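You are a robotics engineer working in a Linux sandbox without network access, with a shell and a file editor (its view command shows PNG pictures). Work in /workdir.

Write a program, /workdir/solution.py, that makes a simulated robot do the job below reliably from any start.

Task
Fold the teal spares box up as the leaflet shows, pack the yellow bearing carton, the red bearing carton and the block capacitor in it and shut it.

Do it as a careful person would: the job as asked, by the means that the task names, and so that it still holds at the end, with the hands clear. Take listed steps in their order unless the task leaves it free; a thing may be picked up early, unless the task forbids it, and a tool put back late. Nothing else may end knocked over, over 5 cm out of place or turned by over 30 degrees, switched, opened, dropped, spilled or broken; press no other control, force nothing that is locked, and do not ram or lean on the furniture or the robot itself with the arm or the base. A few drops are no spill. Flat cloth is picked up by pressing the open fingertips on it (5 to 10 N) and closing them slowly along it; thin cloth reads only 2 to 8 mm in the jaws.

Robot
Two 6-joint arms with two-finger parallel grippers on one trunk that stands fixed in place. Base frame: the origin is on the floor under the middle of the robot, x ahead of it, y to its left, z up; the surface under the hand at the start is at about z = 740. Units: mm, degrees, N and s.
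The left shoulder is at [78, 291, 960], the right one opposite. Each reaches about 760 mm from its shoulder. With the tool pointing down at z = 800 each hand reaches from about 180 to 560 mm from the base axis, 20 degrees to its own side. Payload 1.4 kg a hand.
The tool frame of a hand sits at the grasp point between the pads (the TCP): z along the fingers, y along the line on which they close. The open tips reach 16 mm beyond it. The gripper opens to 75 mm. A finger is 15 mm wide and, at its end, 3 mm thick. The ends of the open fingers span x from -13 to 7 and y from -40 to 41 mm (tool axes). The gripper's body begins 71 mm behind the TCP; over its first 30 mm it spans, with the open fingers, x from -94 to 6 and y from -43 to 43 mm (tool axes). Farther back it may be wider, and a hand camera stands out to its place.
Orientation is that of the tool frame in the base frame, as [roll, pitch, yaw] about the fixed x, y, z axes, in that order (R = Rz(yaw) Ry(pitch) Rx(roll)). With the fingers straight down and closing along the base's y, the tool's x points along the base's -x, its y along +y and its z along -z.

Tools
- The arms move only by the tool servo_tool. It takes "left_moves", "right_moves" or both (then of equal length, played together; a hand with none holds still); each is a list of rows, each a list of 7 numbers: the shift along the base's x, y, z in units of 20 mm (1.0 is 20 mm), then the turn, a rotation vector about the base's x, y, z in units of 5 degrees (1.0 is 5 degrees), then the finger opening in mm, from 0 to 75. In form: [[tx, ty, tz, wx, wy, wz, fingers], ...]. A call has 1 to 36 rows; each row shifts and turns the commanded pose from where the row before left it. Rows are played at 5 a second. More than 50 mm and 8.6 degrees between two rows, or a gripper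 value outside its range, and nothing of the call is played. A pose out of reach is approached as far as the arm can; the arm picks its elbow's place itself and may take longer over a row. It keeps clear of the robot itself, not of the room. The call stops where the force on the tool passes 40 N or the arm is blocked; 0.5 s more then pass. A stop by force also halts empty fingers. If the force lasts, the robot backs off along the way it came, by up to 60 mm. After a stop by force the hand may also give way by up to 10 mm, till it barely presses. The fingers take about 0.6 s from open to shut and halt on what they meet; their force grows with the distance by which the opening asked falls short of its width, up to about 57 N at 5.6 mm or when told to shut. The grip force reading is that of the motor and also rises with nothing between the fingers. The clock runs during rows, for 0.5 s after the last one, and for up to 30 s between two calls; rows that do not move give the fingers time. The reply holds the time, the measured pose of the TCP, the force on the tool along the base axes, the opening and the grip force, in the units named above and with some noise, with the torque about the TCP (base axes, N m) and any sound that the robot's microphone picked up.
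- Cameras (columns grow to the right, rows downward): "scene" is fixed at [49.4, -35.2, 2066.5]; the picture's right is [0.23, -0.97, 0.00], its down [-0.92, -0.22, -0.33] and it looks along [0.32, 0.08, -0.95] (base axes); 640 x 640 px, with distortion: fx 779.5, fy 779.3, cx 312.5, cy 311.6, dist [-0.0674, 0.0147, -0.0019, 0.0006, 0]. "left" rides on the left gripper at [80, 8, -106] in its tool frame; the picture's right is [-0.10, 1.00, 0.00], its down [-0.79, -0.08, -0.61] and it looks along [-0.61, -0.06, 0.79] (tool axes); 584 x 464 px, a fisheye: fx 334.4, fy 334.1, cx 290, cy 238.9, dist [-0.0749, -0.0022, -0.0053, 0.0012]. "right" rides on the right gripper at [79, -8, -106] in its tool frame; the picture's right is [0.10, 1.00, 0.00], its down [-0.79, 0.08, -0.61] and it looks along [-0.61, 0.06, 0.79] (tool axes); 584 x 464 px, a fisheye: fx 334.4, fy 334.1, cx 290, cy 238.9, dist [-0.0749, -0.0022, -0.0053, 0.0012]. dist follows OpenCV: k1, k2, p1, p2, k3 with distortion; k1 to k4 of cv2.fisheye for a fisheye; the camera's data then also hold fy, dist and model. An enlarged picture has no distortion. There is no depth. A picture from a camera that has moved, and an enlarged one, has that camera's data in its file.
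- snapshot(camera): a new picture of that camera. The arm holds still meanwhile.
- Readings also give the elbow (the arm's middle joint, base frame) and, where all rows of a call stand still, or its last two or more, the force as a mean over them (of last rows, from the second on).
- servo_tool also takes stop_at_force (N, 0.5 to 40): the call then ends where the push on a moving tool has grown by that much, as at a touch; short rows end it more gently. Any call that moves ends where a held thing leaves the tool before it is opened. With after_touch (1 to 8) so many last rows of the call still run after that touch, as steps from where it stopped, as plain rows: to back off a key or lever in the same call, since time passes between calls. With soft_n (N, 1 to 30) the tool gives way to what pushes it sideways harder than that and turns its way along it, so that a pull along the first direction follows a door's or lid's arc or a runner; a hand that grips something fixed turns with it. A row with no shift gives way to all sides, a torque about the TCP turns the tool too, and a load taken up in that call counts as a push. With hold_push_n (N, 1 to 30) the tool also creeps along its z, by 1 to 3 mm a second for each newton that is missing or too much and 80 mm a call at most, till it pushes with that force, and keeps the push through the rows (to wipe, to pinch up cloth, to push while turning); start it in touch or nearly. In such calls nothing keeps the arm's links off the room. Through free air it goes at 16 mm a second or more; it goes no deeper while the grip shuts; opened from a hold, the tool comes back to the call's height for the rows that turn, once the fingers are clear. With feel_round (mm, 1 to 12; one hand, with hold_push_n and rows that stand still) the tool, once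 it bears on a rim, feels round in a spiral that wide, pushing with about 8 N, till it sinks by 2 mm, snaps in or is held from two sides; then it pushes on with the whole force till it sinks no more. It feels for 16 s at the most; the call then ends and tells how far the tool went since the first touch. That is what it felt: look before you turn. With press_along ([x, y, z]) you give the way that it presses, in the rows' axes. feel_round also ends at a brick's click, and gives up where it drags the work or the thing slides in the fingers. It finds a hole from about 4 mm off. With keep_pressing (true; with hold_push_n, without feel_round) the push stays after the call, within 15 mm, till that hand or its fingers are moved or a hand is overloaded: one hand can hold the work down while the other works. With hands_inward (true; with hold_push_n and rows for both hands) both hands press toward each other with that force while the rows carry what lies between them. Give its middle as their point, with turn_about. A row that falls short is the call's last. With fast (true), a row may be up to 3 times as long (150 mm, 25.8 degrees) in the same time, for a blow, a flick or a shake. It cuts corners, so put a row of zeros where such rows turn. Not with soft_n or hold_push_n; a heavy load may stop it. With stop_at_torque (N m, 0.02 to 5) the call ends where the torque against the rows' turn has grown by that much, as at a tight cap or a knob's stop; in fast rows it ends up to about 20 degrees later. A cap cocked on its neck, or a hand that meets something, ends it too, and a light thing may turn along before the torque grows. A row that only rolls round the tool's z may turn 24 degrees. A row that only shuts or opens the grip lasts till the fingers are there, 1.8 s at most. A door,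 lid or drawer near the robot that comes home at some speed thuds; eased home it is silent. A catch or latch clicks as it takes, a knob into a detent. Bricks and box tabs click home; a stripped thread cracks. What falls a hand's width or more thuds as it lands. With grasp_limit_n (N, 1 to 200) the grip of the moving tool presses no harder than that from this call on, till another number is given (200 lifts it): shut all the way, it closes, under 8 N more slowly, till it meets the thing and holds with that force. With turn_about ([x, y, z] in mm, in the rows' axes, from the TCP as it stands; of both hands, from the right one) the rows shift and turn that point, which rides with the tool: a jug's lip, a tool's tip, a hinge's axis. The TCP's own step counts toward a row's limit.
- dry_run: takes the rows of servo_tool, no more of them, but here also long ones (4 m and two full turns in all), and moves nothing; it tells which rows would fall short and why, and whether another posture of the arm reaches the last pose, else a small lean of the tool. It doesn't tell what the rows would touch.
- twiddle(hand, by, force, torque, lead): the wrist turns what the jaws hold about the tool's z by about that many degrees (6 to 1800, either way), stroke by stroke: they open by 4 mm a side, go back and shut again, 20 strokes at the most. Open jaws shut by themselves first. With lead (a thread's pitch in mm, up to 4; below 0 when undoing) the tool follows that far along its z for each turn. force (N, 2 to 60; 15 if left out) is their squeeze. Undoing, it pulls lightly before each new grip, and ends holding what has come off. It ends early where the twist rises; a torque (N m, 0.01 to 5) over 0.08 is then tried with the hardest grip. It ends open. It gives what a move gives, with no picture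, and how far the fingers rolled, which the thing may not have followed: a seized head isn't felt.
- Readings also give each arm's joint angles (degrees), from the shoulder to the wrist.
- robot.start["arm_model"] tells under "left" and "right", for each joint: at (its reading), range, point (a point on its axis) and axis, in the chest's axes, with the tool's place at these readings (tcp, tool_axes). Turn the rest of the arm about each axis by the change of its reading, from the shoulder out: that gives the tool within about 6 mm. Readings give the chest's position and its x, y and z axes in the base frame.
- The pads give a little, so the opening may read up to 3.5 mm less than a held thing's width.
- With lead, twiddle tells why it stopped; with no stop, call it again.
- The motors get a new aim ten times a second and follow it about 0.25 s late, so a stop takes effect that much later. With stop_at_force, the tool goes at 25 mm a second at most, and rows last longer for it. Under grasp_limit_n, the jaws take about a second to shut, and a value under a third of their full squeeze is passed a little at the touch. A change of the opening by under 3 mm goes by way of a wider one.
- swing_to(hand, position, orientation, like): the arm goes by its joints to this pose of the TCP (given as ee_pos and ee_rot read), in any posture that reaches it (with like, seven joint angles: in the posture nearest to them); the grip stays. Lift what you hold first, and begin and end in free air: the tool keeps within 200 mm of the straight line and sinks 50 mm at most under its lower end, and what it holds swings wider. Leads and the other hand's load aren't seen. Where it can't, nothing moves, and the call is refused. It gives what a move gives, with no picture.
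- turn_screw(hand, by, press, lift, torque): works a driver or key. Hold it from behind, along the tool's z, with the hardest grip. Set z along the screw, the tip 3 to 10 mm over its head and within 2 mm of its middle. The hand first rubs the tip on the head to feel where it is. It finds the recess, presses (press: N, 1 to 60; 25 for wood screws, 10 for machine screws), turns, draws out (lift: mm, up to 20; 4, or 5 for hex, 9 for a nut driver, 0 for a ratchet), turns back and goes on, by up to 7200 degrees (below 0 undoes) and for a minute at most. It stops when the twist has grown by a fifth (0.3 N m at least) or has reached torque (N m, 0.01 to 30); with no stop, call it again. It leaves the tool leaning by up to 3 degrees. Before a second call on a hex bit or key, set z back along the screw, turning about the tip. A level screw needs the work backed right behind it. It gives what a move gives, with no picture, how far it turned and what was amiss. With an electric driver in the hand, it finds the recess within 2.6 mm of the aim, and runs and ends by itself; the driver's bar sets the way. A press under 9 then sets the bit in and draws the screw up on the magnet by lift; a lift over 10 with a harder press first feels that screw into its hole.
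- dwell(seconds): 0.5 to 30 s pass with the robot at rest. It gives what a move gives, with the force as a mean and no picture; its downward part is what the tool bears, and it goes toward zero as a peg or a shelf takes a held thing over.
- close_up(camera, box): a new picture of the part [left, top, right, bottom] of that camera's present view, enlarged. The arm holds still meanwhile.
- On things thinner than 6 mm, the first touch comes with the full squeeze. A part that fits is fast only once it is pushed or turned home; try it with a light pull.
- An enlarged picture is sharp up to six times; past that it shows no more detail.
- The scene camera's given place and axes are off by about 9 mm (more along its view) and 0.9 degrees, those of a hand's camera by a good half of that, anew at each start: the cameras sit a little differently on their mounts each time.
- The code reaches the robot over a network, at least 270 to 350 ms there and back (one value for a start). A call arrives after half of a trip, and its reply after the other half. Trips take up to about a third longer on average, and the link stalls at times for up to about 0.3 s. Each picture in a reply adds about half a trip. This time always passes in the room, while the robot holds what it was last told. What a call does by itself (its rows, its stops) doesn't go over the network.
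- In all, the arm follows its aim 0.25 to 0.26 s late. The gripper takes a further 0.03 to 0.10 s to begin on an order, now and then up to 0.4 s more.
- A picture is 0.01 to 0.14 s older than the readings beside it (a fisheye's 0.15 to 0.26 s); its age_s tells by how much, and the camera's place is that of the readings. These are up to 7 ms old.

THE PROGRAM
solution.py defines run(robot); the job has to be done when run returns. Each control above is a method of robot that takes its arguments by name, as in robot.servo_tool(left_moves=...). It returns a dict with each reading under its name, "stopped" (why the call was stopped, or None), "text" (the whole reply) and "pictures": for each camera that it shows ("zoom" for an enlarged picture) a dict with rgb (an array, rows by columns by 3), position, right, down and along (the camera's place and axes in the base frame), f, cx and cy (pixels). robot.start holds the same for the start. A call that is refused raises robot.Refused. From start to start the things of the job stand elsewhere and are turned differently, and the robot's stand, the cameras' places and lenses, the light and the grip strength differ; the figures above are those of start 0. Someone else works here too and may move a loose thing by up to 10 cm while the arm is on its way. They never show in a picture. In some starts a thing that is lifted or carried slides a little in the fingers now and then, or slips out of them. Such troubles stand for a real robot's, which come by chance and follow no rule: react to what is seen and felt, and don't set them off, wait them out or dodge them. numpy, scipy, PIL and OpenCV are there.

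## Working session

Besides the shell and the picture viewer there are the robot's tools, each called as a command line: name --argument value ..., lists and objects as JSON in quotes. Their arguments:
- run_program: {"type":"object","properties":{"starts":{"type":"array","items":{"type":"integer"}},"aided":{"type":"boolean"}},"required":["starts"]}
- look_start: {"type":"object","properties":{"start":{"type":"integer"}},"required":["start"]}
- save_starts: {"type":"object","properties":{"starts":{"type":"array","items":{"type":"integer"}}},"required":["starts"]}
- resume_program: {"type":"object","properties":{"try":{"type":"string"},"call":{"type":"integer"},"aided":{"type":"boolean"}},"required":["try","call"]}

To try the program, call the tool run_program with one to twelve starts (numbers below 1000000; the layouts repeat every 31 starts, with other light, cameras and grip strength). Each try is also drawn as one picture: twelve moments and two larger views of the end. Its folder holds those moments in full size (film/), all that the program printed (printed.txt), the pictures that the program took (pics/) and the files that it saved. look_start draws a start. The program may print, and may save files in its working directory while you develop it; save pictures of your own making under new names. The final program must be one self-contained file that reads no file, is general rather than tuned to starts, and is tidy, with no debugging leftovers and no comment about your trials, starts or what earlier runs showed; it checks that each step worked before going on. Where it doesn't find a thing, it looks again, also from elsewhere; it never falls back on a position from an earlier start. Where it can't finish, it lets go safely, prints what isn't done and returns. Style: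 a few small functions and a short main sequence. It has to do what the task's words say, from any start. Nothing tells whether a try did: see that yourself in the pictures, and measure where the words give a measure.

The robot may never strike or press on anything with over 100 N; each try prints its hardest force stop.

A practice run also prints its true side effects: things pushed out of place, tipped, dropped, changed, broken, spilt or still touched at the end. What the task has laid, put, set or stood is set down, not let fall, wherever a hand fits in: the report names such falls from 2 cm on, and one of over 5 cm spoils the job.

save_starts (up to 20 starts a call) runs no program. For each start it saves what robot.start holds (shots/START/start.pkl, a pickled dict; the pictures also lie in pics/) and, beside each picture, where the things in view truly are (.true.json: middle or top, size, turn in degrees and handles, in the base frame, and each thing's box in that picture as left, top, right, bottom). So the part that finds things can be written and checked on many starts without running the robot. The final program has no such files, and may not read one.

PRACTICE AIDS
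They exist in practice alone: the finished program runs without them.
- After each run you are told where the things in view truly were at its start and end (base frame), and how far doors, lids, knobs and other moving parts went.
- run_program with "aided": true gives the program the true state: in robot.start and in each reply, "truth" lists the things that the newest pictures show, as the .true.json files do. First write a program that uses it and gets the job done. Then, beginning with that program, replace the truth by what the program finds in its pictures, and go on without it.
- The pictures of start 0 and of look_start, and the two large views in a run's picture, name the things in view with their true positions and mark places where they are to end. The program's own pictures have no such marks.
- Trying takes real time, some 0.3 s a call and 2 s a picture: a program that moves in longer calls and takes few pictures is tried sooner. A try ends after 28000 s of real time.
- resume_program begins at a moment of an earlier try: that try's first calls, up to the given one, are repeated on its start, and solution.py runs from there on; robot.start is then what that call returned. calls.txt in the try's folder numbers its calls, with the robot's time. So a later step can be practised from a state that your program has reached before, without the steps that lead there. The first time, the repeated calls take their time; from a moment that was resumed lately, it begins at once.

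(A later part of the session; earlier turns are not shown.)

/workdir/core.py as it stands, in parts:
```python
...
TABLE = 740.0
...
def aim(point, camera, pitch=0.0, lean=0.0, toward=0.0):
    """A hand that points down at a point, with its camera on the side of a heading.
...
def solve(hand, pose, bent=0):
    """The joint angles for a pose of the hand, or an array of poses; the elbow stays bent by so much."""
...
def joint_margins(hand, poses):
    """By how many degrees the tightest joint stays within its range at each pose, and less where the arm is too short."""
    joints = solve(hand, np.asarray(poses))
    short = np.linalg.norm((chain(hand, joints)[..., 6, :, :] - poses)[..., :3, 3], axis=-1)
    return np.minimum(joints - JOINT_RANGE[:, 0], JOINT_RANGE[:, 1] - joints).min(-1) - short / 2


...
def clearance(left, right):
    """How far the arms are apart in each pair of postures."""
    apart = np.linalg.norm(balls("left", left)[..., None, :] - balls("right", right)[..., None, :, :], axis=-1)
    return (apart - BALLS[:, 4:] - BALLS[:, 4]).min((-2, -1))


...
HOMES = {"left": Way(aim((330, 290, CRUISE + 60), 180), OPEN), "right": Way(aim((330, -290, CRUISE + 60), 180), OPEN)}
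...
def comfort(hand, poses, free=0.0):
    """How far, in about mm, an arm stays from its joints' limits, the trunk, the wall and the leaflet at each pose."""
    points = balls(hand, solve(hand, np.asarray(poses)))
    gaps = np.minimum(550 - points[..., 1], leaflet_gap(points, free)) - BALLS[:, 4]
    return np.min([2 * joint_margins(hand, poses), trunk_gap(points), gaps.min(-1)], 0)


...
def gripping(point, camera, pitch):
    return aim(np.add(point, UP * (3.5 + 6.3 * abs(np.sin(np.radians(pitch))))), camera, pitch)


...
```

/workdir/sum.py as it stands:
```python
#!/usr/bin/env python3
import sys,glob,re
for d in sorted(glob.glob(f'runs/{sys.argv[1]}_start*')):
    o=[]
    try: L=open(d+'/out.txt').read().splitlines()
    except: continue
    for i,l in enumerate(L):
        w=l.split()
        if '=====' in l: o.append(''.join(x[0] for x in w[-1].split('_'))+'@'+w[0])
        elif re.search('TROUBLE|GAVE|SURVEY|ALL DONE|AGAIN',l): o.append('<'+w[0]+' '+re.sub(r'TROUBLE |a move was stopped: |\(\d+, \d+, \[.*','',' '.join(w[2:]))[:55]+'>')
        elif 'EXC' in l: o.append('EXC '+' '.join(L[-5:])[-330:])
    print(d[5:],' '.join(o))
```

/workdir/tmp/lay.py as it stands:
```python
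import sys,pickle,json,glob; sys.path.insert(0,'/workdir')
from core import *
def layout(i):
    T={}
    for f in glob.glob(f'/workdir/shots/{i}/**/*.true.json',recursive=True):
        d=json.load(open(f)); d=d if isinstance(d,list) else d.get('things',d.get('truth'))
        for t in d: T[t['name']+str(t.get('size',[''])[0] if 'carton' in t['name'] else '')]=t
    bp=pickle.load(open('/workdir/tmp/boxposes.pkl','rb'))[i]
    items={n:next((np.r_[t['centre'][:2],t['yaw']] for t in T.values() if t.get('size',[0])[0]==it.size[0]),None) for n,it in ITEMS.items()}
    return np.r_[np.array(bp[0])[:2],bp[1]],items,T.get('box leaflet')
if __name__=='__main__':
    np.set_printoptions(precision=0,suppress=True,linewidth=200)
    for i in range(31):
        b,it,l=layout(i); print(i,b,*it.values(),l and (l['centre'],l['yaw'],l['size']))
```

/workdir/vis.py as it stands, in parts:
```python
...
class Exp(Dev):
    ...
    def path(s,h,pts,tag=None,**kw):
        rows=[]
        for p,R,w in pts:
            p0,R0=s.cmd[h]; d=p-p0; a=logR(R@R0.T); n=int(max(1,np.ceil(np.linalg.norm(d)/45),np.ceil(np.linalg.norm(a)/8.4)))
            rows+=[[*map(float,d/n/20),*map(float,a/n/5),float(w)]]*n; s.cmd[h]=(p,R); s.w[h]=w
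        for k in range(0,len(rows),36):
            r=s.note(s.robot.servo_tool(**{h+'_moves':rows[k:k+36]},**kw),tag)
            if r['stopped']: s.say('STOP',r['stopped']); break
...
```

```bash
cd /workdir; cat src/d_fold.py
```

```text
# ---------------------------------------------------------------- folding

def crease_moment(angle):
    """N mm for each mm of a crease's length, while it is bent for the first time."""
    return np.interp(angle, [0, 10, 28, 60, 90, 180], [0, 1.1, 2.05, 1.65, 1.3, 1.15])


def along_and_normal(angle):
    return heading(angle)[:2], heading(angle + 90)[:2]


class Section:
    """A hand that works across one crease, in the upright plane through a point of it."""

    def __init__(self, cell, name, hand, camera, pitch=0):
        self.cell, self.name, self.hand, self.frame = cell, name, hand, cell.box.frame
        panel = PANELS[name]
        self.camera, self.pitch, self.out = panel.out + camera, pitch, panel.out
        self.hinge = np.array([*panel.hinge, 6.3 * abs(np.sin(np.radians(pitch)))])
        self.outer = np.sign(aim((0, 0, 0), self.camera)[:3, 1] @ heading(self.out))
        outline = np.array(panel.outline) - panel.hinge
        self.length = 46.5 if name == "inner wall" else (outline @ heading(self.out)[:2]).max()
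        self.span = np.ptp(outline @ heading(self.out + 90)[:2])

    def finger(self, side, spot, lean, width, force=(0, 0), opening=None):
        """The way point with the outer (1) or inner (-1) finger's end at a spot (outward, up), leaning outward."""
        plane = np.stack([heading(self.out), UP], 1)
        pose = aim(self.hinge + plane @ spot, self.camera, self.pitch, lean, self.out)
        return way_in(self.frame, pose, width if opening is None else opening, plane @ force, side * self.outer * width / 2)

    def poker(self, spot, force=(0, 0)):
        """The way point with the shut fingers' end at a spot."""
        return self.finger(0, spot, 4, 0, force)

    def pushing(self, angle, share=1.0):
        """The way point that bends the panel at an angle: on its edge up to upright, then on its back."""
        along, normal = along_and_normal(angle)
        on_back = np.interp(angle, [75, 100], [0, 1])
        radius = self.length - 11 * on_back
        spot = CARD / 2 * ([0, 1] - normal) + radius * along + (1 - on_back) * np.array([3.5, -5]) - 2.5 * on_back * normal
        dip = np.interp(angle, [8, 20, 30, 60, 100, 180], [-18, -12, -4, 10, 14, 85])
        force = crease_moment(max(angle, 22)) * self.span / radius / np.sin(np.radians(max(angle, 22) - dip))
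        return self.poker(spot, -share * force * heading(dip)[:2])

    def move(self, ways, **how):
        self.cell.move({self.hand: ways}, **how)

    def look(self):
        self.frame = self.cell.sight(self.hand)


def nip(cell, *job, lean=18):
    """Press the blank down with one finger and lift a panel's edge with the other, till it stays a little raised."""
    work = Section(cell, *job)
    width = min(work.length + 27, OPEN)
    level = np.degrees(CARD / width)
    cell.send(work.hand, work.finger(-1, (-22, 62), level, width))
    work.look()
    landing = work.finger(-1, (-22, CARD), level, width)._replace(push=np.r_[-18 * UP, 0, 0, 0])
    press_down(cell, {work.hand: landing})
    felt = cell.arms[work.hand].pose @ np.linalg.inv(landing.pose)
    cell.robot.say("   felt", (cell.arms[work.hand].pose - landing.pose)[:3, 3], np.linalg.inv(cell.box.frame)[:3, :3] @ turn_between(landing.pose, cell.arms[work.hand].pose))  #dbg

    def pinching(angle, force, opening, both=0.0):
        way = work.finger(-1, (-22, CARD), angle, work.length + 21.5 + angle / 9, force, opening)
        return Way(felt @ way.pose @ turn([0, min(angle + 18, 0) * 0.6, 0]), opening, way.push - np.r_[both * UP, 0, 0, 0])

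    work.move([landing._replace(pose=felt @ landing.pose, push=pinching(level, (0, -13), 0, 5).push)])
    work.move([pinching(level, (-1, -13), 0, 5)], wait=4, grip=7)
    work.move([pinching(level, (-3, -20), 0, 4)] * 5 + [pinching(angle, (-6, -25), 0) for angle in np.arange(-4, -lean - 1, -7)], grip=15)
    work.move([pinching(-lean, (0, -force), OPEN) for force in (15, 5, 1)]
              + [work.finger(-1, (-22, 55), -8, work.length + 20, opening=OPEN)], step=13)
    cell.box.expect_angle(work.name, 11, 3)


def take_hold(cell, hand, start, hold, force):
    """Bring one hand to the start of its work, and hold the blank down with the other."""
    other, (spot, *posture) = other_hand(hand), hold
    pose = aim((*spot, CARD), *posture)
    cell.travel(**{hand: start, other: raised(way_in(cell.box.frame, pose, 0), 62)})
    press_down(cell, {other: way_in(cell.sight(other), pose, 0, (0, 0, -force))})
    cell.holder = other


def push_over(cell, job, hold, goal, seconds, force, rest):
    """Push a raised edge toward its crease till the panel stands, then bend it on to a goal and keep it there a while."""
    work = Section(cell, *job)
    take_hold(cell, work.hand, work.poker((work.length + 11, 62)), hold, 20)
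    work.look()
    start, free = cell.box.angle(work.name), min(goal - 35, 100)
    ways = [work.pushing(angle) for angle in np.r_[20:70, 70:goal + 1:1.5] if angle > min(start, 90) - 10]
    if start < 30:
        press_down(cell, {work.hand: work.poker((work.length + 11, 0), (0, -2))})
        work.move([work.poker((work.length + 3, 0.5), (-push, -1.5)) for push in (0.5, 3, 6)]
                  + [work.pushing(angle) for angle in (8, 8, 12, 16, 20)], step=3)
    else:
        work.move([work.poker((work.length + 11, 30)), raised(ways[0], 0)], step=10)
    sweep(cell, work.hand, ways, 11)
    work.move([work.pushing(goal, force / np.linalg.norm(work.pushing(goal).push[:3]))], wait=5 * seconds)
    work.move([work.pushing(angle, 0.3) for angle in np.linspace(goal, free, 6)] + [work.pushing(free, 0)]
              + [work.poker((22 + 100 - free, height)) for height in (40, 70)], step=11)
    cell.box.expect_angle(work.name, rest, 5)
    for name, panel in PANELS.items():
        if panel.parent == work.name:
            cell.box.expect_angle(name, -5, 5)
    let_go(cell, [cell.holder], 62)


def turn_ear(cell, name, hand, flip, hold):
    """Clamp an ear from above and turn it in, far past square."""
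    panel = PANELS[name]
    sense, side = -np.sign(panel.hinge[0] * panel.hinge[1]), np.sign(panel.hinge[1])
    corner = np.array([panel.hinge[0], 76.5 * side, 0])
    start = np.clip(cell.box.angle(name), 30, 90)

    def clamping(angle, width, rise=0.0):
        toward = panel.out + sense * angle
        return way_in(cell.box.frame, aim(corner + 43 * heading(toward) + (30 + rise) * UP, toward + flip), width)

    def astride(rise):
        ear = carry(panel_poses(cell.box.shape)[NAMES.index(name)], corner + 43 * heading(panel.out) + (0, 38 * side, CARD / 2))
        way = clamping(start, 54, rise)
        across = way.pose[:3, 1]
        return way._replace(pose=shift(across * (across @ (ear - way.pose[:3, 3]))) @ way.pose)

    take_hold(cell, hand, astride(45), hold, 10)
    cell.sight(hand)
    cell.move({hand: [astride(25), astride(0)]}, step=9, wait=1)
    cell.move({hand: [clamping(start, 0)]}, wait=3, grip=30)
    cell.move({hand: [clamping(angle, 0, 1.5) for angle in np.linspace(start, 156, 24)]}, wait=30, grip=30)
    cell.move({hand: [clamping(angle, 0) for angle in np.linspace(156, 88, 10)]}, grip=30)
    cell.move({hand: [clamping(88, 30), clamping(88, 30), clamping(88, 30, 45)]}, step=14)
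    cell.box.expect_angle(name, 87)
    let_go(cell, [cell.holder], 62)


def drag(cell, goal):
    """Clamp a standing side from above and take the box by it to a place."""
    def carrying(work):
        held = np.linalg.inv(work.frame) @ work.finger(0, (0, 26), 0, 0).pose
        return [on_table(place) @ held for place in slide_path(cell.box.place, goal)]

    work = max((Section(cell, f"{side} side", hand, camera, pitch) for side in HANDS if cell.box.angle(f"{side} side") > 60
                for hand in HANDS for camera in (90, -90) for pitch in (-20, 0, 20)),
               key=lambda work: min(comfort(work.hand, carrying(work)).min(), 45) - abs(work.pitch) / 4)
    cell.robot.say("drag", work.name, work.hand, work.camera - work.out, work.pitch, comfort(work.hand, carrying(work)).min())  #dbg
    cell.send(work.hand, work.finger(0, (0, 75), 0, 50))
    work.look()
    work.move([work.finger(0, (0, 60), 0, 50), work.finger(0, (0, 26), 0, 50)], step=12)
    work.move([work.finger(0, (0, 26), 0, 0)], wait=4, grip=45)
    work.move([Way(pose, 0) for pose in carrying(work)], step=14, wait=1, grip=45)
    cell.box.expect_place(goal)
    work.frame = cell.box.frame
    work.move([work.finger(0, (0, height), 0, 40) for height in (26, 26, 26, 75)], step=14)


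def lifting(work, side, length, angle, lean, width, under):
    """The way point at which a leaning finger carries the end of a row of panels up about the first crease."""
    along, normal = along_and_normal(angle)
    spot = length * along + CARD / 2 * ([0, 1] - normal) - under * heading(90 - lean)[:2] + [3.5 * (side < 1), 0]
    force = crease_moment(0.75 * max(angle, 8)) * work.span / length
    return work.finger(side, spot, lean, width, force * normal - np.interp(angle, [0, 20, 50], [4, 3.5, 0]) * along)


def get_under(work, side, length, lean, width):
    press_down(work.cell, {work.hand: work.finger(side, (length + 10, 0.5), lean, width, (0, -2.5))})
    work.move([work.finger(side, (length + 3.5 * (side < 1) - 1, 1), lean, width, force) for force in ((-1, -2), (-3.5, -1))], step=3)


def rolling(work, angle):
    """The way point at which the inner finger rolls the inner wall over the top of the front wall."""
    along, normal = along_and_normal(90 + angle)
    spot = (-3.4, 49.5) + np.interp(angle, [50, 100], [24, 33]) * along - 4.8 * normal
    force = np.interp(angle, [0, 20, 45, 100, 150], [3, 6, 9.5, 6.5, 6]) * (normal - 0.2 * along)
    return work.finger(-1, spot, np.interp(angle, [90, 150], [20, -4]), np.interp(angle, [90, 150], [45, 34]), force)


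def raise_strip(work):
    """Push the straight strip up with the inner finger."""
    box = work.cell.box
    edge = carry(np.linalg.inv(box.frame) @ panel_poses(box.shape)[NAMES.index("inner wall")], (-173, 0, 0)) - work.hinge
    length, start = np.clip(np.linalg.norm(edge) + 2, 75, 100), np.degrees(np.arctan2(edge[2], -edge[0]))
    ways = [lifting(work, -1, length, angle, np.interp(angle, [40, 80], [24, 20]), np.interp(angle, [45, 85], [0, 45]),
                    np.interp(angle, [4, 60, 90], [6, 14, 25])) for angle in range(4, 91) if angle > min(start, 80) - 14]
    if start < 18:
        get_under(work, -1, length + 1.5, 24, 0)
    else:
        work.move([work.finger(-1, (115, 40), 24, 0), raised(ways[0], 0)], step=10)
    sweep(work.cell, work.hand, ways, 12)


def raise_hook(work):
    """Push a strip that has curled and sprung back up again with the outer finger."""
    start = np.clip(work.cell.box.angle("front wall") - 10, 14, 60)
    ways = [lifting(work, 1, 50, angle, 20, OPEN, 12) for angle in np.arange(start, 83, 0.7)]
    work.move([work.finger(1, (66, 62), 20, OPEN), raised(ways[0], 0)], step=10)
    sweep(work.cell, work.hand, ways, 22)
    work.move([rolling(work, 95)], wait=2)


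def lock_wall(work):
    """Squeeze and rock the rolled wall till its tabs click into their slots, and press its top down."""
    arm = work.cell.arms[work.hand]
    work.move([work.finger(-1, (-19, 20), -14, 30, (3, -5))], wait=1)
    work.move([work.finger(0, (-1, 22), -14, 0, (0, -4))], wait=6, grip=35)
    work.move([work.finger(0, (1, 22), -22, 0, (0, -9))], wait=3, grip=20)
    work.move([work.finger(0, (-1, 22), -12, 0, (0, -6))], wait=1, grip=12)
    here = work.finger(0, (-1, min(arm.pose[2, 3] - TABLE, 22)), -12, 0)
    work.move([here], grip=12)
    work.move([here._replace(width=36)] * 3 + [work.finger(0, (-3, 64), -6, 36)] * 2, step=16)
    top = Section(work.cell, work.name, work.hand, 135).finger(0, (-6, 51), 0, 0, (0, -6))
    press_down(work.cell, {work.hand: top})
    if (top.pose - arm.pose)[2, 3] < 6:
        work.move([top._replace(push=3 * top.push)], wait=3)
    work.move([raised(top, 0), raised(top, 30)], step=14)


def fold_front(cell, job, hold):
    """Roll the front wall over the ears and lock it, going on from whatever shape it is in."""
    work = Section(cell, *job)
    take_hold(cell, work.hand, work.finger(-1, (111, 62), 24, 0), hold, 22)
    work.look()
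    curled = cell.box.angle("wall top") + cell.box.angle("inner wall") > 85
    if curled and cell.box.angle("front wall") > 78:
        work.move([work.finger(0, (-10, height), -14, 50) for height in (75, 75, 24)], step=12)
    else:
        (raise_hook if curled else raise_strip)(work)
        sweep(cell, work.hand, [rolling(work, angle) for angle in range(95 * curled, 151)], 18)
    for name, angle in zip(STRIP, (89, 85, 94)):
        cell.box.expect_angle(name, angle, 2)
    for side in HANDS:
        cell.box.expect_angle(f"{side} side", 89, 2)
        cell.box.expect_angle(f"{side} front ear", 90, 1)
    lock_wall(work)
    let_go(cell, [cell.holder], 62)


AJAR = 64  # the lid's angle at which the flap's end is still clear above the front wall
SPAN = 62  # how far the jaws are open while they straddle the lid's end


def on_lid(wall, lid, far, under=0.0):
    """A spot so far along the lid and so far under its middle plane, with the back wall and the lid at these angles."""
    along, normal = along_and_normal(wall + lid)
    return (0, CARD / 2) + 48.2 * heading(wall)[:2] + far * along + under * normal


def raise_lid(work):
    """Clamp the flap and swing the lid and the back wall up by it, till they stay raised."""
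    flap = np.clip(work.cell.box.angle("flap"), 45, 62)

    def clamping(angle, width, rise=0.0, pull=0.0):
        along, normal = along_and_normal(angle)
        lean = 82 - flap - angle
        spot = on_lid(angle, 0, 133) + 17 * heading(angle + flap)[:2] + rise * heading(90 - lean)[:2]
        return work.finger(0, spot, lean, width, pull * (normal + 0.7 * along))

    work.move([clamping(0, 40, 45), clamping(0, 40)], step=10)
    work.move([clamping(0, 0)], wait=3, grip=40)
    work.move([clamping(angle, 0, 0, 1.5) for angle in range(3, 40, 3)], step=10, wait=15, grip=40)
    work.move([clamping(angle, 0) for angle in np.linspace(39, 15, 8)], step=12, grip=40)
    work.move([clamping(15, 44), clamping(15, 44), clamping(15, 44, 45)], step=12)
    work.move([work.finger(1, spot, 30, 70) for spot in ((240, 95), (192, 15))], step=14)


def lower_lid(work, clamp):
    """With the front wall clamped, fold the back wall up and the lid over, till the wings are inside.

    The finger slides toward the hinge as it pushes, which keeps the free box down on the table.
    """
    cell, start = work.cell, work.cell.box.angle("back wall") + 0.7 * work.cell.box.angle("lid")

    def closing(lid, far=None, width=70):
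        along, normal = along_and_normal(90 + lid)
        far = far or 118 - 0.45 * lid
        return work.finger(1, on_lid(90, lid, far, -3), 30, width, (180 - start) / far * (normal - 0.4 * along))

    cell.travel(**{work.hand: work.finger(0, (210, 70), 24, 40), clamp.hand: clamp.finger(0, (-3.4, 75), 0, 40)})
    cell.cruise[work.hand] = TABLE + 215
    clamp.look()
    clamp.move([clamp.finger(0, (-3.4, height), 0, 40) for height in (66, 24)], step=10)
    clamp.move([clamp.finger(0, (-3.4, 24), 0, 0, (0, -4))], wait=3)
    cell.holder = clamp.hand
    work.look()
    ways = [lifting(work, 1, 181, angle, 30, 70, 20) for angle in range(9, 91) if angle > min(start, 80) - 12]
    if start < 20:
        raise_lid(work)
    else:
        work.move([work.finger(1, (215, 70), 30, 70), raised(ways[0], 0)], step=14)
    cell.box.expect_angle("back wall", 47)
    cell.box.expect_angle("lid", 38)
    sweep(cell, work.hand, ways, 10)
    work.move([closing(lid) for lid in (0, 7, 14, 21, 28, 34, 34, 26, 18)], step=10)
    cell.holder = None
    clamp.move([clamp.finger(0, (-3.4, 24), 0, 28)] * 3 + [clamp.finger(0, (2, 66), 10, 28)] * 2 + [clamp.finger(0, (110, 70), 10, 28)], step=14)
    cell.box.guesses = likely_angles("lid")
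    work.move([closing(lid) for lid in np.linspace(18, 60, 10)], step=7, wait=5)
    cell.box.expect_angle("back wall", 87, 2)
    cell.box.expect_angle("lid", AJAR, 4)
    work.move([closing(60 - 5 * share, 91 - 28 * share, 70 - 70 * share) for share in np.linspace(0, 1, 13)], wait=1)


def plant(work, lean):
    """Plant the shut fingers on the table at the foot of a wall, as a stop for the box."""
    work.cell.travel(**{work.hand: work.finger(0, (28, 70), lean, 0)})
    work.look()
    press_down(work.cell, {work.hand: work.finger(0, (5, 0), lean, 0, (0, -18))})
    work.cell.holder = work.hand


def lower_sprung_lid(work, stop):
    """Push a lid that has sprung open just above its crease till the back wall stands, then hold it ajar."""
    cell, start, rest = work.cell, work.cell.box.angle("back wall"), work.cell.box.angle("lid")

    def pushing(wall, force):
        lid = np.interp(wall, [start, 88], [rest, AJAR - 2])
        return work.finger(0, on_lid(wall, lid, 20, -4), np.interp(wall, [60, 88], [38, 30]), 0, -force * heading(22)[:2])

    cell.travel(**{work.hand: shifted(pushing(start, 0), work.frame[:3, 0] * 25)})
    plant(stop, 40)
    work.look()
    work.move([shifted(pushing(start, 0), work.frame[:3, 0] * 8)])
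    sweep(cell, work.hand, [pushing(wall, 1 + (wall - start) / 12) for wall in np.arange(start - 6, 91)], 14)
    work.move([work.finger(0, on_lid(90, AJAR - 4, far, -4), 30, 0, force) for far, force in
               ((20, (-4, -2)), (40, (-3, -2.5)), (60, (-2, -2.5)), (58, (-1, -2.5)))], step=4, wait=1)
    cell.box.expect_angle("back wall", 87, 2)
    cell.box.expect_angle("lid", AJAR, 4)
    let_go(cell, [stop.hand], 10)
    stop.move([stop.finger(0, (110, 70), 25, 0)], step=14)


def steer(work, way, bias):
    """Take a hand to a way point under load, adding what it falls short by to a bias; False if it is held up."""
    across = work.frame[:3, 1]
    for _ in range(4):
        work.move([way._replace(pose=shift(bias) @ way.pose)], step=4)
        miss = (way.pose - work.cell.arms[work.hand].pose)[:3, 3]
        miss -= across * (across @ miss)
        work.cell.robot.say("   steer", miss @ work.frame[:3, :3], bias @ work.frame[:3, :3], *felt_angles(work))  #dbg
        if np.abs(miss).max() < 1.2 or np.abs(bias + miss).max() > 20:
            break
        bias += np.clip(0.8 * miss, -4, 4)
    return np.abs(miss).max() < 6


def straddling(work, lid, flap, depth, push=0.0, press=1.0):
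    """The way point with one finger pressing on the lid and the other's tip on the flap, so far under the lid."""
    along, normal = along_and_normal(87 + lid)
    cos, sin = heading(flap)[:2]
    spot = on_lid(87, lid, 133 + (depth * cos + CARD / 2) / sin, depth)
    lean = 93 - lid - np.degrees(np.arcsin((depth + CARD / 2) / SPAN))
    way = work.finger(-1, spot, lean, SPAN, -push * along)
    return way._replace(push=way.push + work.finger(1, spot, lean, SPAN, press * normal).push)


def felt_angles(work):
    """The angles of the lid and the flap, from where the straddling fingers have got to."""
    tips = carry(np.linalg.inv(work.frame) @ work.cell.arms[work.hand].pose, np.outer((1, -1), (0, work.outer * SPAN / 2, 0)))
    on_top, before = (tips - work.hinge)[:, ::2]
    out, up = on_top - on_lid(87, 80, 0, -CARD / 2)
    lid = 93 - np.degrees(np.arctan2(up, -out))
    beyond, under = np.array(along_and_normal(87 + lid)) @ (before - on_lid(87, lid, 133 + CARD / 2))
    return lid, np.degrees(np.arctan2(under, beyond))


def bending_flap(work, lid, rest, flap):
    """The way point that bends the flap from its rest to an angle; the tip keeps to its face, short of its edge."""
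    depth = np.interp(flap, [rest, 88], [min(40.3 * heading(rest)[1] - 5, 30), 30])
    return straddling(work, lid, flap, depth, np.interp(flap, [rest + 3, 80, 89, 102], [0, 2.5, 4, 4.8]))


def guide_flap(work, ajar, rest, goal):
    """Bend the flap to a goal and lower the lid; True if the flap has gone in behind the front wall."""
    box, bias = work.cell.box, np.zeros(3)
    work.move([bending_flap(work, ajar, rest, flap) for flap in np.linspace(rest - 5, 80, 4)], step=4)
    if not steer(work, bending_flap(work, ajar, rest, 89), bias):
        return False
    box.expect_angle("lid", ajar, 5)
    box.expect_angle("flap", 86, 10)
    work.look()
    ways = [bending_flap(work, ajar, rest, flap) for flap in (goal - 6, goal)]
    ways += [straddling(work, 73, goal, 29, 4.8, 2), straddling(work, 78, goal, 23, 5.3, 4)]
    if box.angle("back wall") + box.angle("lid") > 87 + ajar + 7 or not all(steer(work, way, bias) for way in ways):
        return False
    work.move([straddling(work, 84, 92, 13, 3, 6)], step=3, wait=2)
    lid, flap = felt_angles(work)
    work.cell.robot.say("   felt", lid, flap)  #dbg
    return lid > 80.5 and flap > 68


def tuck_flap(back, front, ajar):
    """Take the lid over with the jaws astride its end, stop the box from behind and guide the flap into it."""
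    cell = back.cell
    cell.travel(**{front.hand: shifted(bending_flap(front, AJAR, 58, 45), front.frame[:3, :3] @ (-20, 0, 38))})
    front.look()
    rest = np.clip(cell.box.angle("flap"), 48, 72)
    ready = bending_flap(front, AJAR, rest, rest - 12)
    front.move([raised(ready, 20), ready], wait=1)
    let_go(cell, [back.hand], 20)
    plant(back, 20)
    for goal in (102, 105, 109):
        if guide_flap(front, ajar, rest, goal):
            return
        front.move([straddling(front, AJAR, flap, 26) for flap in (88, 65, rest - 12)], step=4, wait=5)
        ajar = AJAR + 5
    raise Trouble("the flap would not go inside")


def press_lid(work):
    """Press the lid home with the finger that rests on it."""
    def pressing_at(lid, lean, force):
        return work.finger(1, on_lid(87, lid, 72, -CARD / 2), lean, SPAN, (0, -force))

    work.move([pressing_at(86, 4, 3.5)], step=4)
    steer(work, pressing_at(92, 5, 2.5), np.zeros(3))
    work.move([work.cell.arms[work.hand].way], wait=45)
    for name, angle, spread in (("back wall", 87.5, 1), ("lid", 91, 8), ("flap", 86, 1)):
        work.cell.box.expect_angle(name, angle, spread)
    let_go(work.cell, [work.hand], 60)
    let_go(work.cell, [other_hand(work.hand)], 90)
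```

```bash
cd /workdir/tmp; python3 -c "
from lay import *
import numpy as np
for i in range(31):
    b,it,l=layout(i)
    print(i,*np.round(b).astype(int),'|',*[tuple(int(x) for x in v[:2]) if v is not None else None for k,v in it.items()])
"; cd ..; for s in 160:284 161:93 166:272 173:45; do S=${s%:*}; N=${s#*:}; echo "== $S"; sed -n "$((N-9)),$((N+1))p" runs/052_start$S/calls.txt | tr '\n' ';'; echo; tail -1 runs/052_start$S/calls.txt; ls runs/052_start$S/film | tr '\n' ' '; echo; done; ./sum.py 051
```

```text
0 426 -35 20 | (488, 198) (477, 281) (535, -254)
1 337 -52 -94 | (315, 234) (486, 214) (556, -289)
2 373 -83 -75 | (370, 264) (503, 168) (595, -90)
3 350 -139 52 | (588, 133) (298, 204) (705, -292)
4 298 12 1 | (424, 192) (545, 183) (391, -162)
5 311 77 -27 | (379, 251) (510, 153) (515, -318)
6 363 -48 -18 | (486, 194) (450, 261) (470, -304)
7 367 101 14 | (366, 276) (508, 351) (449, -144)
8 490 -126 100 | (505, 255) (604, 102) (397, -317)
9 306 -44 -84 | (220, 192) (538, 162) (430, -473)
10 461 64 -64 | (610, 295) (472, 277) (399, -334)
11 301 -67 3 | (217, 287) (518, 201) (539, -318)
12 463 41 -30 | (507, 311) (501, 194) (284, -86)
13 425 -50 -10 | (650, 260) (395, 227) (459, -247)
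14 415 -161 -47 | (527, 192) (427, 266) (395, -395)
15 472 -115 -19 | (400, 142) (489, 52) (240, -287)
16 327 -21 -12 | (244, 212) (434, 222) (376, -274)
17 419 -137 -21 | (489, 119) (559, 155) (615, -359)
18 343 -24 -104 | (475, 174) (595, 101) (723, -255)
19 427 -17 54 | (607, 349) (432, 289) (571, -164)
20 403 -59 -131 | (419, 452) (552, 269) (418, -336)
21 295 31 12 | (273, 284) (428, 211) (531, -145)
22 484 2 -67 | (335, 324) (542, 443) (280, -210)
23 467 -171 5 | (292, 84) (400, 79) (462, -390)
24 338 85 -8 | (390, 416) (352, 239) (492, -229)
25 415 31 -20 | (606, 188) (510, 224) (733, -196)
26 324 -62 2 | (445, 252) (433, 146) (558, -224)
27 382 -102 -98 | (483, 325) (498, 165) (584, -357)
28 424 -132 74 | (466, 344) (370, 194) (573, -312)
29 498 -47 -52 | (275, -6) (483, 138) (421, -384)
30 319 -86 -13 | (411, 148) (548, 320) (657, -267)
== 160
275 606.9 s snapshot;276 613.3 s servo_tool;277 615.9 s servo_tool;278 616.2 s snapshot;279 618.3 s servo_tool;280 620.6 s servo_tool;281 621.6 s servo_tool;282 622.7 s servo_tool;283 625.9 s servo_tool;284 626.2 s snapshot;285 627.7 s swing_to;
441 966.1 s servo_tool
00_0s.png 01_36s.png 02_65s.png 03_110s.png 04_161s.png 05_230s.png 06_294s.png 07_412s.png 08_573s.png 09_742s.png 10_830s.png 11_966s.png 
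== 161
84 169.3 s servo_tool;85 169.6 s snapshot;86 171.3 s servo_tool;87 171.6 s snapshot;88 173.7 s servo_tool;89 175.9 s servo_tool;90 176.9 s servo_tool;91 178.4 s servo_tool;92 181.9 s servo_tool;93 182.2 s snapshot;94 183.7 s swing_to;
460 1004.7 s servo_tool
00_0s.png 01_39s.png 02_76s.png 03_114s.png 04_169s.png 05_240s.png 06_303s.png 07_433s.png 08_599s.png 09_742s.png 10_872s.png 11_1005s.png 
== 166
263 591.9 s snapshot;264 598.4 s servo_tool;265 601.1 s servo_tool;266 601.4 s snapshot;267 603.6 s servo_tool;268 605.8 s servo_tool;269 606.9 s servo_tool;270 608.0 s servo_tool;271 611.3 s servo_tool;272 611.6 s snapshot;273 613.2 s swing_to;
448 996.6 s servo_tool
00_0s.png 01_40s.png 02_80s.png 03_118s.png 04_171s.png 05_247s.png 06_309s.png 07_430s.png 08_598s.png 09_745s.png 10_878s.png 11_997s.png 
== 173
36 68.2 s servo_tool;37 69.2 s servo_tool;38 71.7 s servo_tool;39 74.7 s servo_tool;40 76.2 s servo_tool;41 76.6 s snapshot;42 80.9 s servo_tool;43 81.3 s snapshot;44 84.0 s servo_tool;45 86.7 s servo_tool;46 88.7 s swing_to;
476 1059.4 s servo_tool
00_0s.png 01_41s.png 02_81s.png 03_104s.png 04_164s.png 05_238s.png 06_334s.png 07_474s.png 08_663s.png 09_778s.png 10_908s.png 11_1060s.png 
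051_start148 b@12 rs@89 <105 AGAIN> <114 AGAIN> ls@149 lbe@169 rbe@182 lfe@195 rfe@208 fw@248 lw@287 rw@318 f@342 y@354 r@366 bc@378 l@434 <434 ALL DONE>
051_start149 b@12 <32 the block capacitor was not gripped (128, 0.5, [16])> <34 AGAIN> <39 the block capacitor was not gripped (128, 0.5, [16])> <41 AGAIN> <46 the block capacitor was not gripped (128, 0.5, [16])> <48 AGAIN> <53 the block capacitor was not gripped (128, 0.5, [16])> <55 AGAIN> <55 the block capacitor was not gripped (128, 0.5, [16])> <58 AGAIN> <63 the block capacitor was not gripped (43, 0.0, [1, 1, 8]> <65 AGAIN> <70 the block capacitor was not gripped (43, 0.0, [1, 1, 8]> <72 AGAIN> <77 the block capacitor was not gripped (43, 0.0, [1, 1, 8]> <79 AGAIN> <84 the block capacitor was not gripped (43, 0.0, [1, 1, 8]> <86 AGAIN> <86 the block capacitor was not gripped (43, 0.0, [1, 1, 8]> <89 AGAIN> <94 the block capacitor was not gripped (44, 0.0, [2, 2, 9]> <96 AGAIN> <101 the block capacitor was not gripped (44, 0.0, [2, 2, 9]> <103 AGAIN> <108 the block capacitor was not gripped (44, 0.0, [2, 2, 9]> <110 AGAIN> <115 the block capacitor was not gripped (44, 0.0, [2, 2, 9]> <117 AGAIN> <117 the block capacitor was not gripped (44, 0.0, [2, 2, 9]> <120 AGAIN> <125 the block capacitor was not gripped (45, 0.0, [2, 2, 8]> <127 AGAIN> <132 the block capacitor was not gripped (45, 0.0, [2, 2, 8]> <134 AGAIN> <139 the block capacitor was not gripped (45, 0.0, [2, 2, 8]> <141 AGAIN> <146 the block capacitor was not gripped (45, 0.0, [2, 2, 8]> <148 AGAIN> <148 the block capacitor was not gripped (45, 0.0, [2, 2, 8]> <151 AGAIN> <156 the block capacitor was not gripped (47, 0.0, [0, 0, 8]> <158 AGAIN> <163 the block capacitor was not gripped (47, 0.0, [0, 0, 8]> <165 AGAIN> <170 the block capacitor was not gripped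 (47, 0.0, [0, 0, 8]> <172 AGAIN> <177 the block capacitor was not gripped (47, 0.0, [0, 0, 8]> <179 AGAIN> <179 the block capacitor was not gripped (47, 0.0, [0, 0, 8]> <182 AGAIN> <187 the block capacitor was not gripped (45, 0.0, [1, 1, 9]> <189 AGAIN> <194 the block capacitor was not gripped (45, 0.0, [1, 1, 9]> <196 AGAIN> <201 the block capacitor was not gripped (45, 0.0, [1, 1, 9]> <203 AGAIN> <208 the block capacitor was not gripped (45, 0.0, [1, 1, 9]> <210 AGAIN> <210 the block capacitor was not gripped (45, 0.0, [1, 1, 9]> <213 AGAIN> <213 the block capacitor was not gripped (45, 0.0, [0, 0, 8]> <216 AGAIN> <221 the block capacitor was not gripped (44, 0.0, [0, 0, 8]> <223 AGAIN> <228 the block capacitor was not gripped (44, 0.0, [0, 0, 8]> <230 AGAIN> <235 the block capacitor was not gripped (44, 0.0, [0, 0, 8]> <237 AGAIN> <242 the block capacitor was not gripped (44, 0.0, [0, 0, 8]> <244 AGAIN> <244 the block capacitor was not gripped (44, 0.0, [0, 0, 8]> <247 AGAIN> <252 the block capacitor was not gripped (47, 0.0, [1, 1, 8]> <254 AGAIN> <259 the block capacitor was not gripped (47, 0.0, [1, 1, 8]> <261 AGAIN> <266 the block capacitor was not gripped (47, 0.0, [1, 1, 8]> <268 AGAIN> <273 the block capacitor was not gripped (47, 0.0, [1, 1, 8]> <275 AGAIN> <275 the block capacitor was not gripped (47, 0.0, [1, 1, 8]> <278 AGAIN> <283 the block capacitor was not gripped (46, 0.0, [0, 0, 9]> <285 AGAIN> <290 the block capacitor was not gripped (46, 0.0, [0, 0, 9]> <292 AGAIN> <297 the block capacitor was not gripped (46, 0.0, [0, 0, 9]> <299 AGAIN> <304 the block capacitor was not gripped (46, 0.0, [0, 0, 9]> <306 AGAIN> <306 the block capacitor was not gripped (46, 0.0, [0, 0, 9]> <309 AGAIN> <314 the block capacitor was not gripped (45, 0.0, [0, 0, 9]> <316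 AGAIN> <321 the block capacitor was not gripped (45, 0.0, [0, 0, 9]> <323 AGAIN> <328 the block capacitor was not gripped (45, 0.0, [0, 0, 9]> <330 AGAIN> <335 the block capacitor was not gripped (45, 0.0, [0, 0, 9]> <337 AGAIN> <337 the block capacitor was not gripped (45, 0.0, [0, 0, 9]> <340 AGAIN> <345 the block capacitor was not gripped (42, 0.0, [0, 0, 9]> <347 AGAIN> <352 the block capacitor was not gripped (42, 0.0, [0, 0, 9]> <354 AGAIN> <359 the block capacitor was not gripped (42, 0.0, [0, 0, 9]> <361 AGAIN> <366 the block capacitor was not gripped (42, 0.0, [0, 0, 9]> <368 AGAIN> <368 the block capacitor was not gripped (42, 0.0, [0, 0, 9]> <371 AGAIN> <376 the block capacitor was not gripped (43, 0.0, [0, 0, 9]> <378 AGAIN> <383 the block capacitor was not gripped (43, 0.0, [0, 0, 9]> <385 AGAIN> <390 the block capacitor was not gripped (43, 0.0, [0, 0, 9]> <392 AGAIN> <397 the block capacitor was not gripped (43, 0.0, [0, 0, 9]> <399 AGAIN> <399 the block capacitor was not gripped (43, 0.0, [0, 0, 9]> <402 AGAIN> <402 the block capacitor was not gripped (44, 0.0, [0, 0, 9]> <405 AGAIN> <410 the block capacitor was not gripped (44, 0.0, [0, 0, 9]> <412 AGAIN> <417 the block capacitor was not gripped (44, 0.0, [0, 0, 9]> <419 AGAIN> <424 the block capacitor was not gripped (44, 0.0, [0, 0, 9]> <426 AGAIN> <431 the block capacitor was not gripped (44, 0.0, [0, 0, 9]> <433 AGAIN> <433 the block capacitor was not gripped (44, 0.0, [0, 0, 9]> <436 AGAIN> <441 the block capacitor was not gripped (45, 0.0, [0, 0, 9]> <443 AGAIN> <448 the block capacitor was not gripped (45, 0.0, [0, 0, 9]> <450 AGAIN> <455 the block capacitor was not gripped (45, 0.0, [0, 0, 9]> <457 AGAIN> <462 the block capacitor was not gripped (45, 0.0, [0, 0, 9]> <464 AGAIN> <464 the block capacitor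 was not gripped (45, 0.0, [0, 0, 9]> <467 AGAIN> <472 the block capacitor was not gripped (47, 0.0, [0, 0, 9]> <474 AGAIN> <479 the block capacitor was not gripped (47, 0.0, [0, 0, 9]> <481 AGAIN> <486 the block capacitor was not gripped (47, 0.0, [0, 0, 9]> <488 AGAIN> <493 the block capacitor was not gripped (47, 0.0, [0, 0, 9]> <495 AGAIN> <495 the block capacitor was not gripped (47, 0.0, [0, 0, 9]> <498 AGAIN> <503 the block capacitor was not gripped (46, 0.0, [0, 0, 9]> <505 AGAIN> <510 the block capacitor was not gripped (46, 0.0, [0, 0, 9]> <512 AGAIN> <517 the block capacitor was not gripped (46, 0.0, [0, 0, 9]> <519 AGAIN> <524 the block capacitor was not gripped (46, 0.0, [0, 0, 9]> <526 AGAIN> <526 the block capacitor was not gripped (46, 0.0, [0, 0, 9]> <529 AGAIN> <534 the block capacitor was not gripped (44, 0.0, [0, 0, 9]> <536 AGAIN> <541 the block capacitor was not gripped (44, 0.0, [0, 0, 9]> <543 AGAIN> <548 the block capacitor was not gripped (44, 0.0, [0, 0, 9]> <550 AGAIN> <555 the block capacitor was not gripped (44, 0.0, [0, 0, 9]> <557 AGAIN> <557 the block capacitor was not gripped (44, 0.0, [0, 0, 9]> <560 AGAIN> <565 the block capacitor was not gripped (47, 0.0, [0, 0, 9]> <567 AGAIN> <572 the block capacitor was not gripped (47, 0.0, [0, 0, 9]> <574 AGAIN> <579 the block capacitor was not gripped (47, 0.0, [0, 0, 9]> <581 AGAIN> <586 the block capacitor was not gripped (47, 0.0, [0, 0, 9]> <588 AGAIN> <588 the block capacitor was not gripped (47, 0.0, [0, 0, 9]> <591 AGAIN> <591 the block capacitor was not gripped (49, 0.0, [0, 0, 9]> <594 AGAIN> <599 the block capacitor was not gripped (48, 0.0, [0, 0, 9]> <601 AGAIN> <606 the block capacitor was not gripped (48, 0.0, [0, 0, 9]> <608 AGAIN> <613 the block capacitor was not gripped (48, 0.0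, [0, 0, 9]> <615 AGAIN> <620 the block capacitor was not gripped (48, 0.0, [0, 0, 9]> <622 AGAIN> <622 the block capacitor was not gripped (48, 0.0, [0, 0, 9]> <625 AGAIN> <630 the block capacitor was not gripped (45, 0.0, [0, 0, 9]> <632 AGAIN> <637 the block capacitor was not gripped (45, 0.0, [0, 0, 9]> <639 AGAIN> <644 the block capacitor was not gripped (45, 0.0, [0, 0, 9]> <646 AGAIN> <651 the block capacitor was not gripped (45, 0.0, [0, 0, 9]> <653 AGAIN> <653 the block capacitor was not gripped (45, 0.0, [0, 0, 9]> <656 AGAIN> <661 the block capacitor was not gripped (46, 0.0, [0, 0, 9]> <663 AGAIN> <668 the block capacitor was not gripped (46, 0.0, [0, 0, 9]> <670 AGAIN> <675 the block capacitor was not gripped (46, 0.0, [0, 0, 9]> <677 AGAIN> <682 the block capacitor was not gripped (46, 0.0, [0, 0, 9]> <684 AGAIN> <684 the block capacitor was not gripped (46, 0.0, [0, 0, 9]> <687 AGAIN> <692 the block capacitor was not gripped (47, 0.0, [0, 0, 9]> <694 AGAIN> <699 the block capacitor was not gripped (47, 0.0, [0, 0, 9]> <701 AGAIN> <706 the block capacitor was not gripped (47, 0.0, [0, 0, 9]> <708 AGAIN> <713 the block capacitor was not gripped (47, 0.0, [0, 0, 9]> <715 AGAIN> <715 the block capacitor was not gripped (47, 0.0, [0, 0, 9]> <718 AGAIN> <723 the block capacitor was not gripped (46, 0.0, [0, 0, 8]> <725 AGAIN> <730 the block capacitor was not gripped (46, 0.0, [0, 0, 8]> <732 AGAIN> <737 the block capacitor was not gripped (46, 0.0, [0, 0, 8]> <739 AGAIN> <744 the block capacitor was not gripped (46, 0.0, [0, 0, 8]> <746 AGAIN> <746 the block capacitor was not gripped (46, 0.0, [0, 0, 8]> <749 AGAIN> <754 the block capacitor was not gripped (47, 0.0, [0, 0, 8]> <756 AGAIN> <761 the block capacitor was not gripped (47, 0.0, [0, 0, 8]> <763 AGAIN>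 <768 the block capacitor was not gripped (47, 0.0, [0, 0, 8]> <770 AGAIN> <775 the block capacitor was not gripped (47, 0.0, [0, 0, 8]> <777 AGAIN> <777 the block capacitor was not gripped (47, 0.0, [0, 0, 8]> <780 AGAIN> <780 the block capacitor was not gripped (47, 0.0, [0, 0, 9]> <783 AGAIN> <788 the block capacitor was not gripped (48, 0.0, [0, 0, 8]> <790 AGAIN> <795 the block capacitor was not gripped (48, 0.0, [0, 0, 8]> <797 AGAIN> <802 the block capacitor was not gripped (48, 0.0, [0, 0, 8]> <804 AGAIN> <809 the block capacitor was not gripped (48, 0.0, [0, 0, 8]> <811 AGAIN> <811 the block capacitor was not gripped (48, 0.0, [0, 0, 8]> <814 AGAIN> <819 the block capacitor was not gripped (45, 0.0, [0, 0, 9]> <821 AGAIN> <826 the block capacitor was not gripped (45, 0.0, [0, 0, 9]> <828 AGAIN> <833 the block capacitor was not gripped (45, 0.0, [0, 0, 9]> <835 AGAIN> <840 the block capacitor was not gripped (45, 0.0, [0, 0, 9]> <842 AGAIN> <842 the block capacitor was not gripped (45, 0.0, [0, 0, 9]> <845 AGAIN> <850 the block capacitor was not gripped (47, 0.0, [0, 0, 9]> <852 AGAIN> <857 the block capacitor was not gripped (47, 0.0, [0, 0, 9]> <859 AGAIN> <864 the block capacitor was not gripped (47, 0.0, [0, 0, 9]> <866 AGAIN> <871 the block capacitor was not gripped (47, 0.0, [0, 0, 9]> <873 AGAIN> <873 the block capacitor was not gripped (47, 0.0, [0, 0, 9]> <876 AGAIN> <881 the block capacitor was not gripped (47, 0.0, [0, 0, 9]> <883 AGAIN> <888 the block capacitor was not gripped (47, 0.0, [0, 0, 9]> <890 AGAIN> <895 the block capacitor was not gripped (47, 0.0, [0, 0, 9]> <897 AGAIN> <902 the block capacitor was not gripped (47, 0.0, [0, 0, 9]> <904 AGAIN> <904 the block capacitor was not gripped (47, 0.0, [0, 0, 9]> <907 AGAIN> <912 the block capacitor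 was not gripped (47, 0.0, [0, 0, 9]> <914 AGAIN> <919 the block capacitor was not gripped (47, 0.0, [0, 0, 9]> <921 AGAIN> <926 the block capacitor was not gripped (47, 0.0, [0, 0, 9]> <928 AGAIN> <933 the block capacitor was not gripped (47, 0.0, [0, 0, 9]> <935 AGAIN> <935 the block capacitor was not gripped (47, 0.0, [0, 0, 9]> <938 AGAIN> <943 the block capacitor was not gripped (48, 0.0, [0, 0, 9]> <945 AGAIN> <950 the block capacitor was not gripped (48, 0.0, [0, 0, 9]> <952 AGAIN> <957 the block capacitor was not gripped (48, 0.0, [0, 0, 9]> <959 AGAIN> <964 the block capacitor was not gripped (48, 0.0, [0, 0, 9]> <966 AGAIN> <966 the block capacitor was not gripped (48, 0.0, [0, 0, 9]> <969 AGAIN> <969 the block capacitor was not gripped (45, 0.0, [0, 0, 9]> <972 AGAIN> <972 GAVE UP right_side the block capacitor was not gripped>
051_start150 b@13 rs@93 ls@134 lbe@155 rbe@168 lfe@181 rfe@194 fw@235 <251 AGAIN> lw@283 rw@314 f@338 y@350 r@362 bc@374 l@427 <427 ALL DONE>
051_start151 b@15 rs@79 ls@121 lbe@142 rbe@155 lfe@168 rfe@181 fw@222 lw@260 rw@293 f@318 y@332 r@344 bc@356 l@411 <411 ALL DONE>
051_start152 b@12 <18 stopped in row 7 (left hand): the held thing left the t> <21 AGAIN> <61 a hand could not get where it should (101, 0.0, [3])> rs@134 ls@176 lbe@196 rbe@209 lfe@222 rfe@235 fw@276 lw@315 rw@347 <372 AGAIN> f@384 y@396 r@408 bc@420 l@477 <477 ALL DONE>
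051_start153 b@12 rs@86 ls@129 lbe@149 rbe@162 lfe@175 rfe@188 fw@228 lw@266 rw@298 f@321 y@334 <342 the red bearing carton was not gripped (122, 0.7, [19])> <344 AGAIN> r@356 bc@368 l@422 <422 ALL DONE>
051_start154 b@13 rs@90 ls@131 lbe@151 rbe@164 lfe@177 rfe@190 fw@231 lw@270 rw@300 <309 AGAIN> f@334 y@346 r@358 bc@370 l@425 <425 ALL DONE>
051_start155 b@12 rs@88 <104 AGAIN> ls@139 lbe@159 rbe@172 lfe@185 rfe@198 fw@239 <255 AGAIN> lw@287 rw@319 f@343 y@355 r@369 bc@381 l@435 <435 ALL DONE>
051_start156 b@13 rs@102 ls@144 lbe@164 rbe@177 lfe@190 rfe@203 fw@243 lw@282 rw@314 f@338 y@350 r@362 bc@376 l@435 <435 ALL DONE>
051_start157 b@13 <50 stopped in row 1 (left hand): the arm was blocked (hand> <54 AGAIN> rs@112 ls@154 lbe@174 rbe@187 lfe@200 rfe@213 fw@253 lw@292 rw@322 f@346 y@358 r@370 bc@382 l@435 <435 ALL DONE>
051_start158 b@13 rs@103 <119 AGAIN> ls@154 lbe@174 rbe@187 lfe@200 rfe@213 fw@254 lw@293 rw@325 <349 AGAIN> f@361 y@373 r@385 bc@397 l@450 <450 ALL DONE>
051_start159 b@12 rs@84 ls@126 lbe@146 rbe@159 lfe@172 rfe@185 fw@226 lw@265 rw@296 f@320 y@336 r@350 bc@362 l@423 <423 ALL DONE>
```

```bash
cd /workdir; cp -r src tmp/src_052; cat dev_full.py; cat ed.py; grep -n "def \|^class" devrobot.py 2>/dev/null | head -30; ls *.py
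cat > tmp/under.py <<'E'
import sys; sys.path.insert(0,'/workdir')
from core import *
np.set_printoptions(precision=0,suppress=True,linewidth=200)
for y in (0,100,200,300,400):
    P=np.array([gripping((x,y,TABLE+h),180,-35) for x,h in ((135,0),(225,0),(225,62),(225,85))])
    print(y,solve('left',P)[0],joint_margins('left',P),comfort('left',P))
for l in [(380,-20,35,-10),(380,0,40,-10),(360,120,50,-10),(380,250,75,-10),(380,60,45,0)]:
    P=aim((l[0],l[1],TABLE+160),l[2],l[3]); j=solve('left',P)
    print(l,j,comfort('left',[P]),clearance(j,solve('right',HOMES['right'].pose)))
E
python3 tmp/under.py
```

```text
import sys; sys.path.insert(0,'/workdir')
from spy import *
def run(robot):
    s,c=begin(robot); s.variant=start_no()%2; job(s)
def sub(f,a,b):
    f='/workdir/src/'+{'a':'a_base','b':'b_box','c':'c_cell','d':'d_fold','e':'e_items','f':'f_main'}[f]+'.py'
    t=open(f).read(); assert t.count(a)==1,(f,a,t.count(a)); open(f,'w').write(t.replace(a,b))
build.py
core.py
dev.py
dev_full.py
dev_res.py
ed.py
kin.py
lk.py
mont.py
ovl.py
pin.py
sh.py
solution.py
spy.py
sum.py
vis.py
0 [-54.  51.  86.  65.  28. -49.] [35. 18. 10.  6.] [-35.  37.  20.  13.]
100 [-43.  43. 107.  58.  23. -37.] [42. 27. 17. 13.] [-35.  50.  34.  26.]
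200 [-25.  38. 120.  54.  14. -21.] [35. 31. 20. 16.] [-35.  50.  40.  32.]
300 [  0.  37. 125.  53.  -0.   0.] [30. 32. 21. 17.] [-35.  50.  42.  33.]
400 [ 25.  38. 120.  54. -14.  21.] [35. 31. 20. 16.] [-35.  50.  40.  32.]
(380, -20, 35, -10) [-55.  41.  52.  87. -10.  90.] [26.] 100.10376951520922
(380, 0, 40, -10) [-53.  39.  56.  86. -10.  87.] [28.] 114.7551160130765
(360, 120, 50, -10) [-43.  18.  86.  76. -10.  87.] [48.] 229.65433899454376
(380, 250, 75, -10) [-22.  14.  92.  75. -10.  83.] [50.] 349.3010875309011
(380, 60, 45, 0) [-43.  29.  69.  82.  -0.  92.] [36.] 178.57211390356676
```

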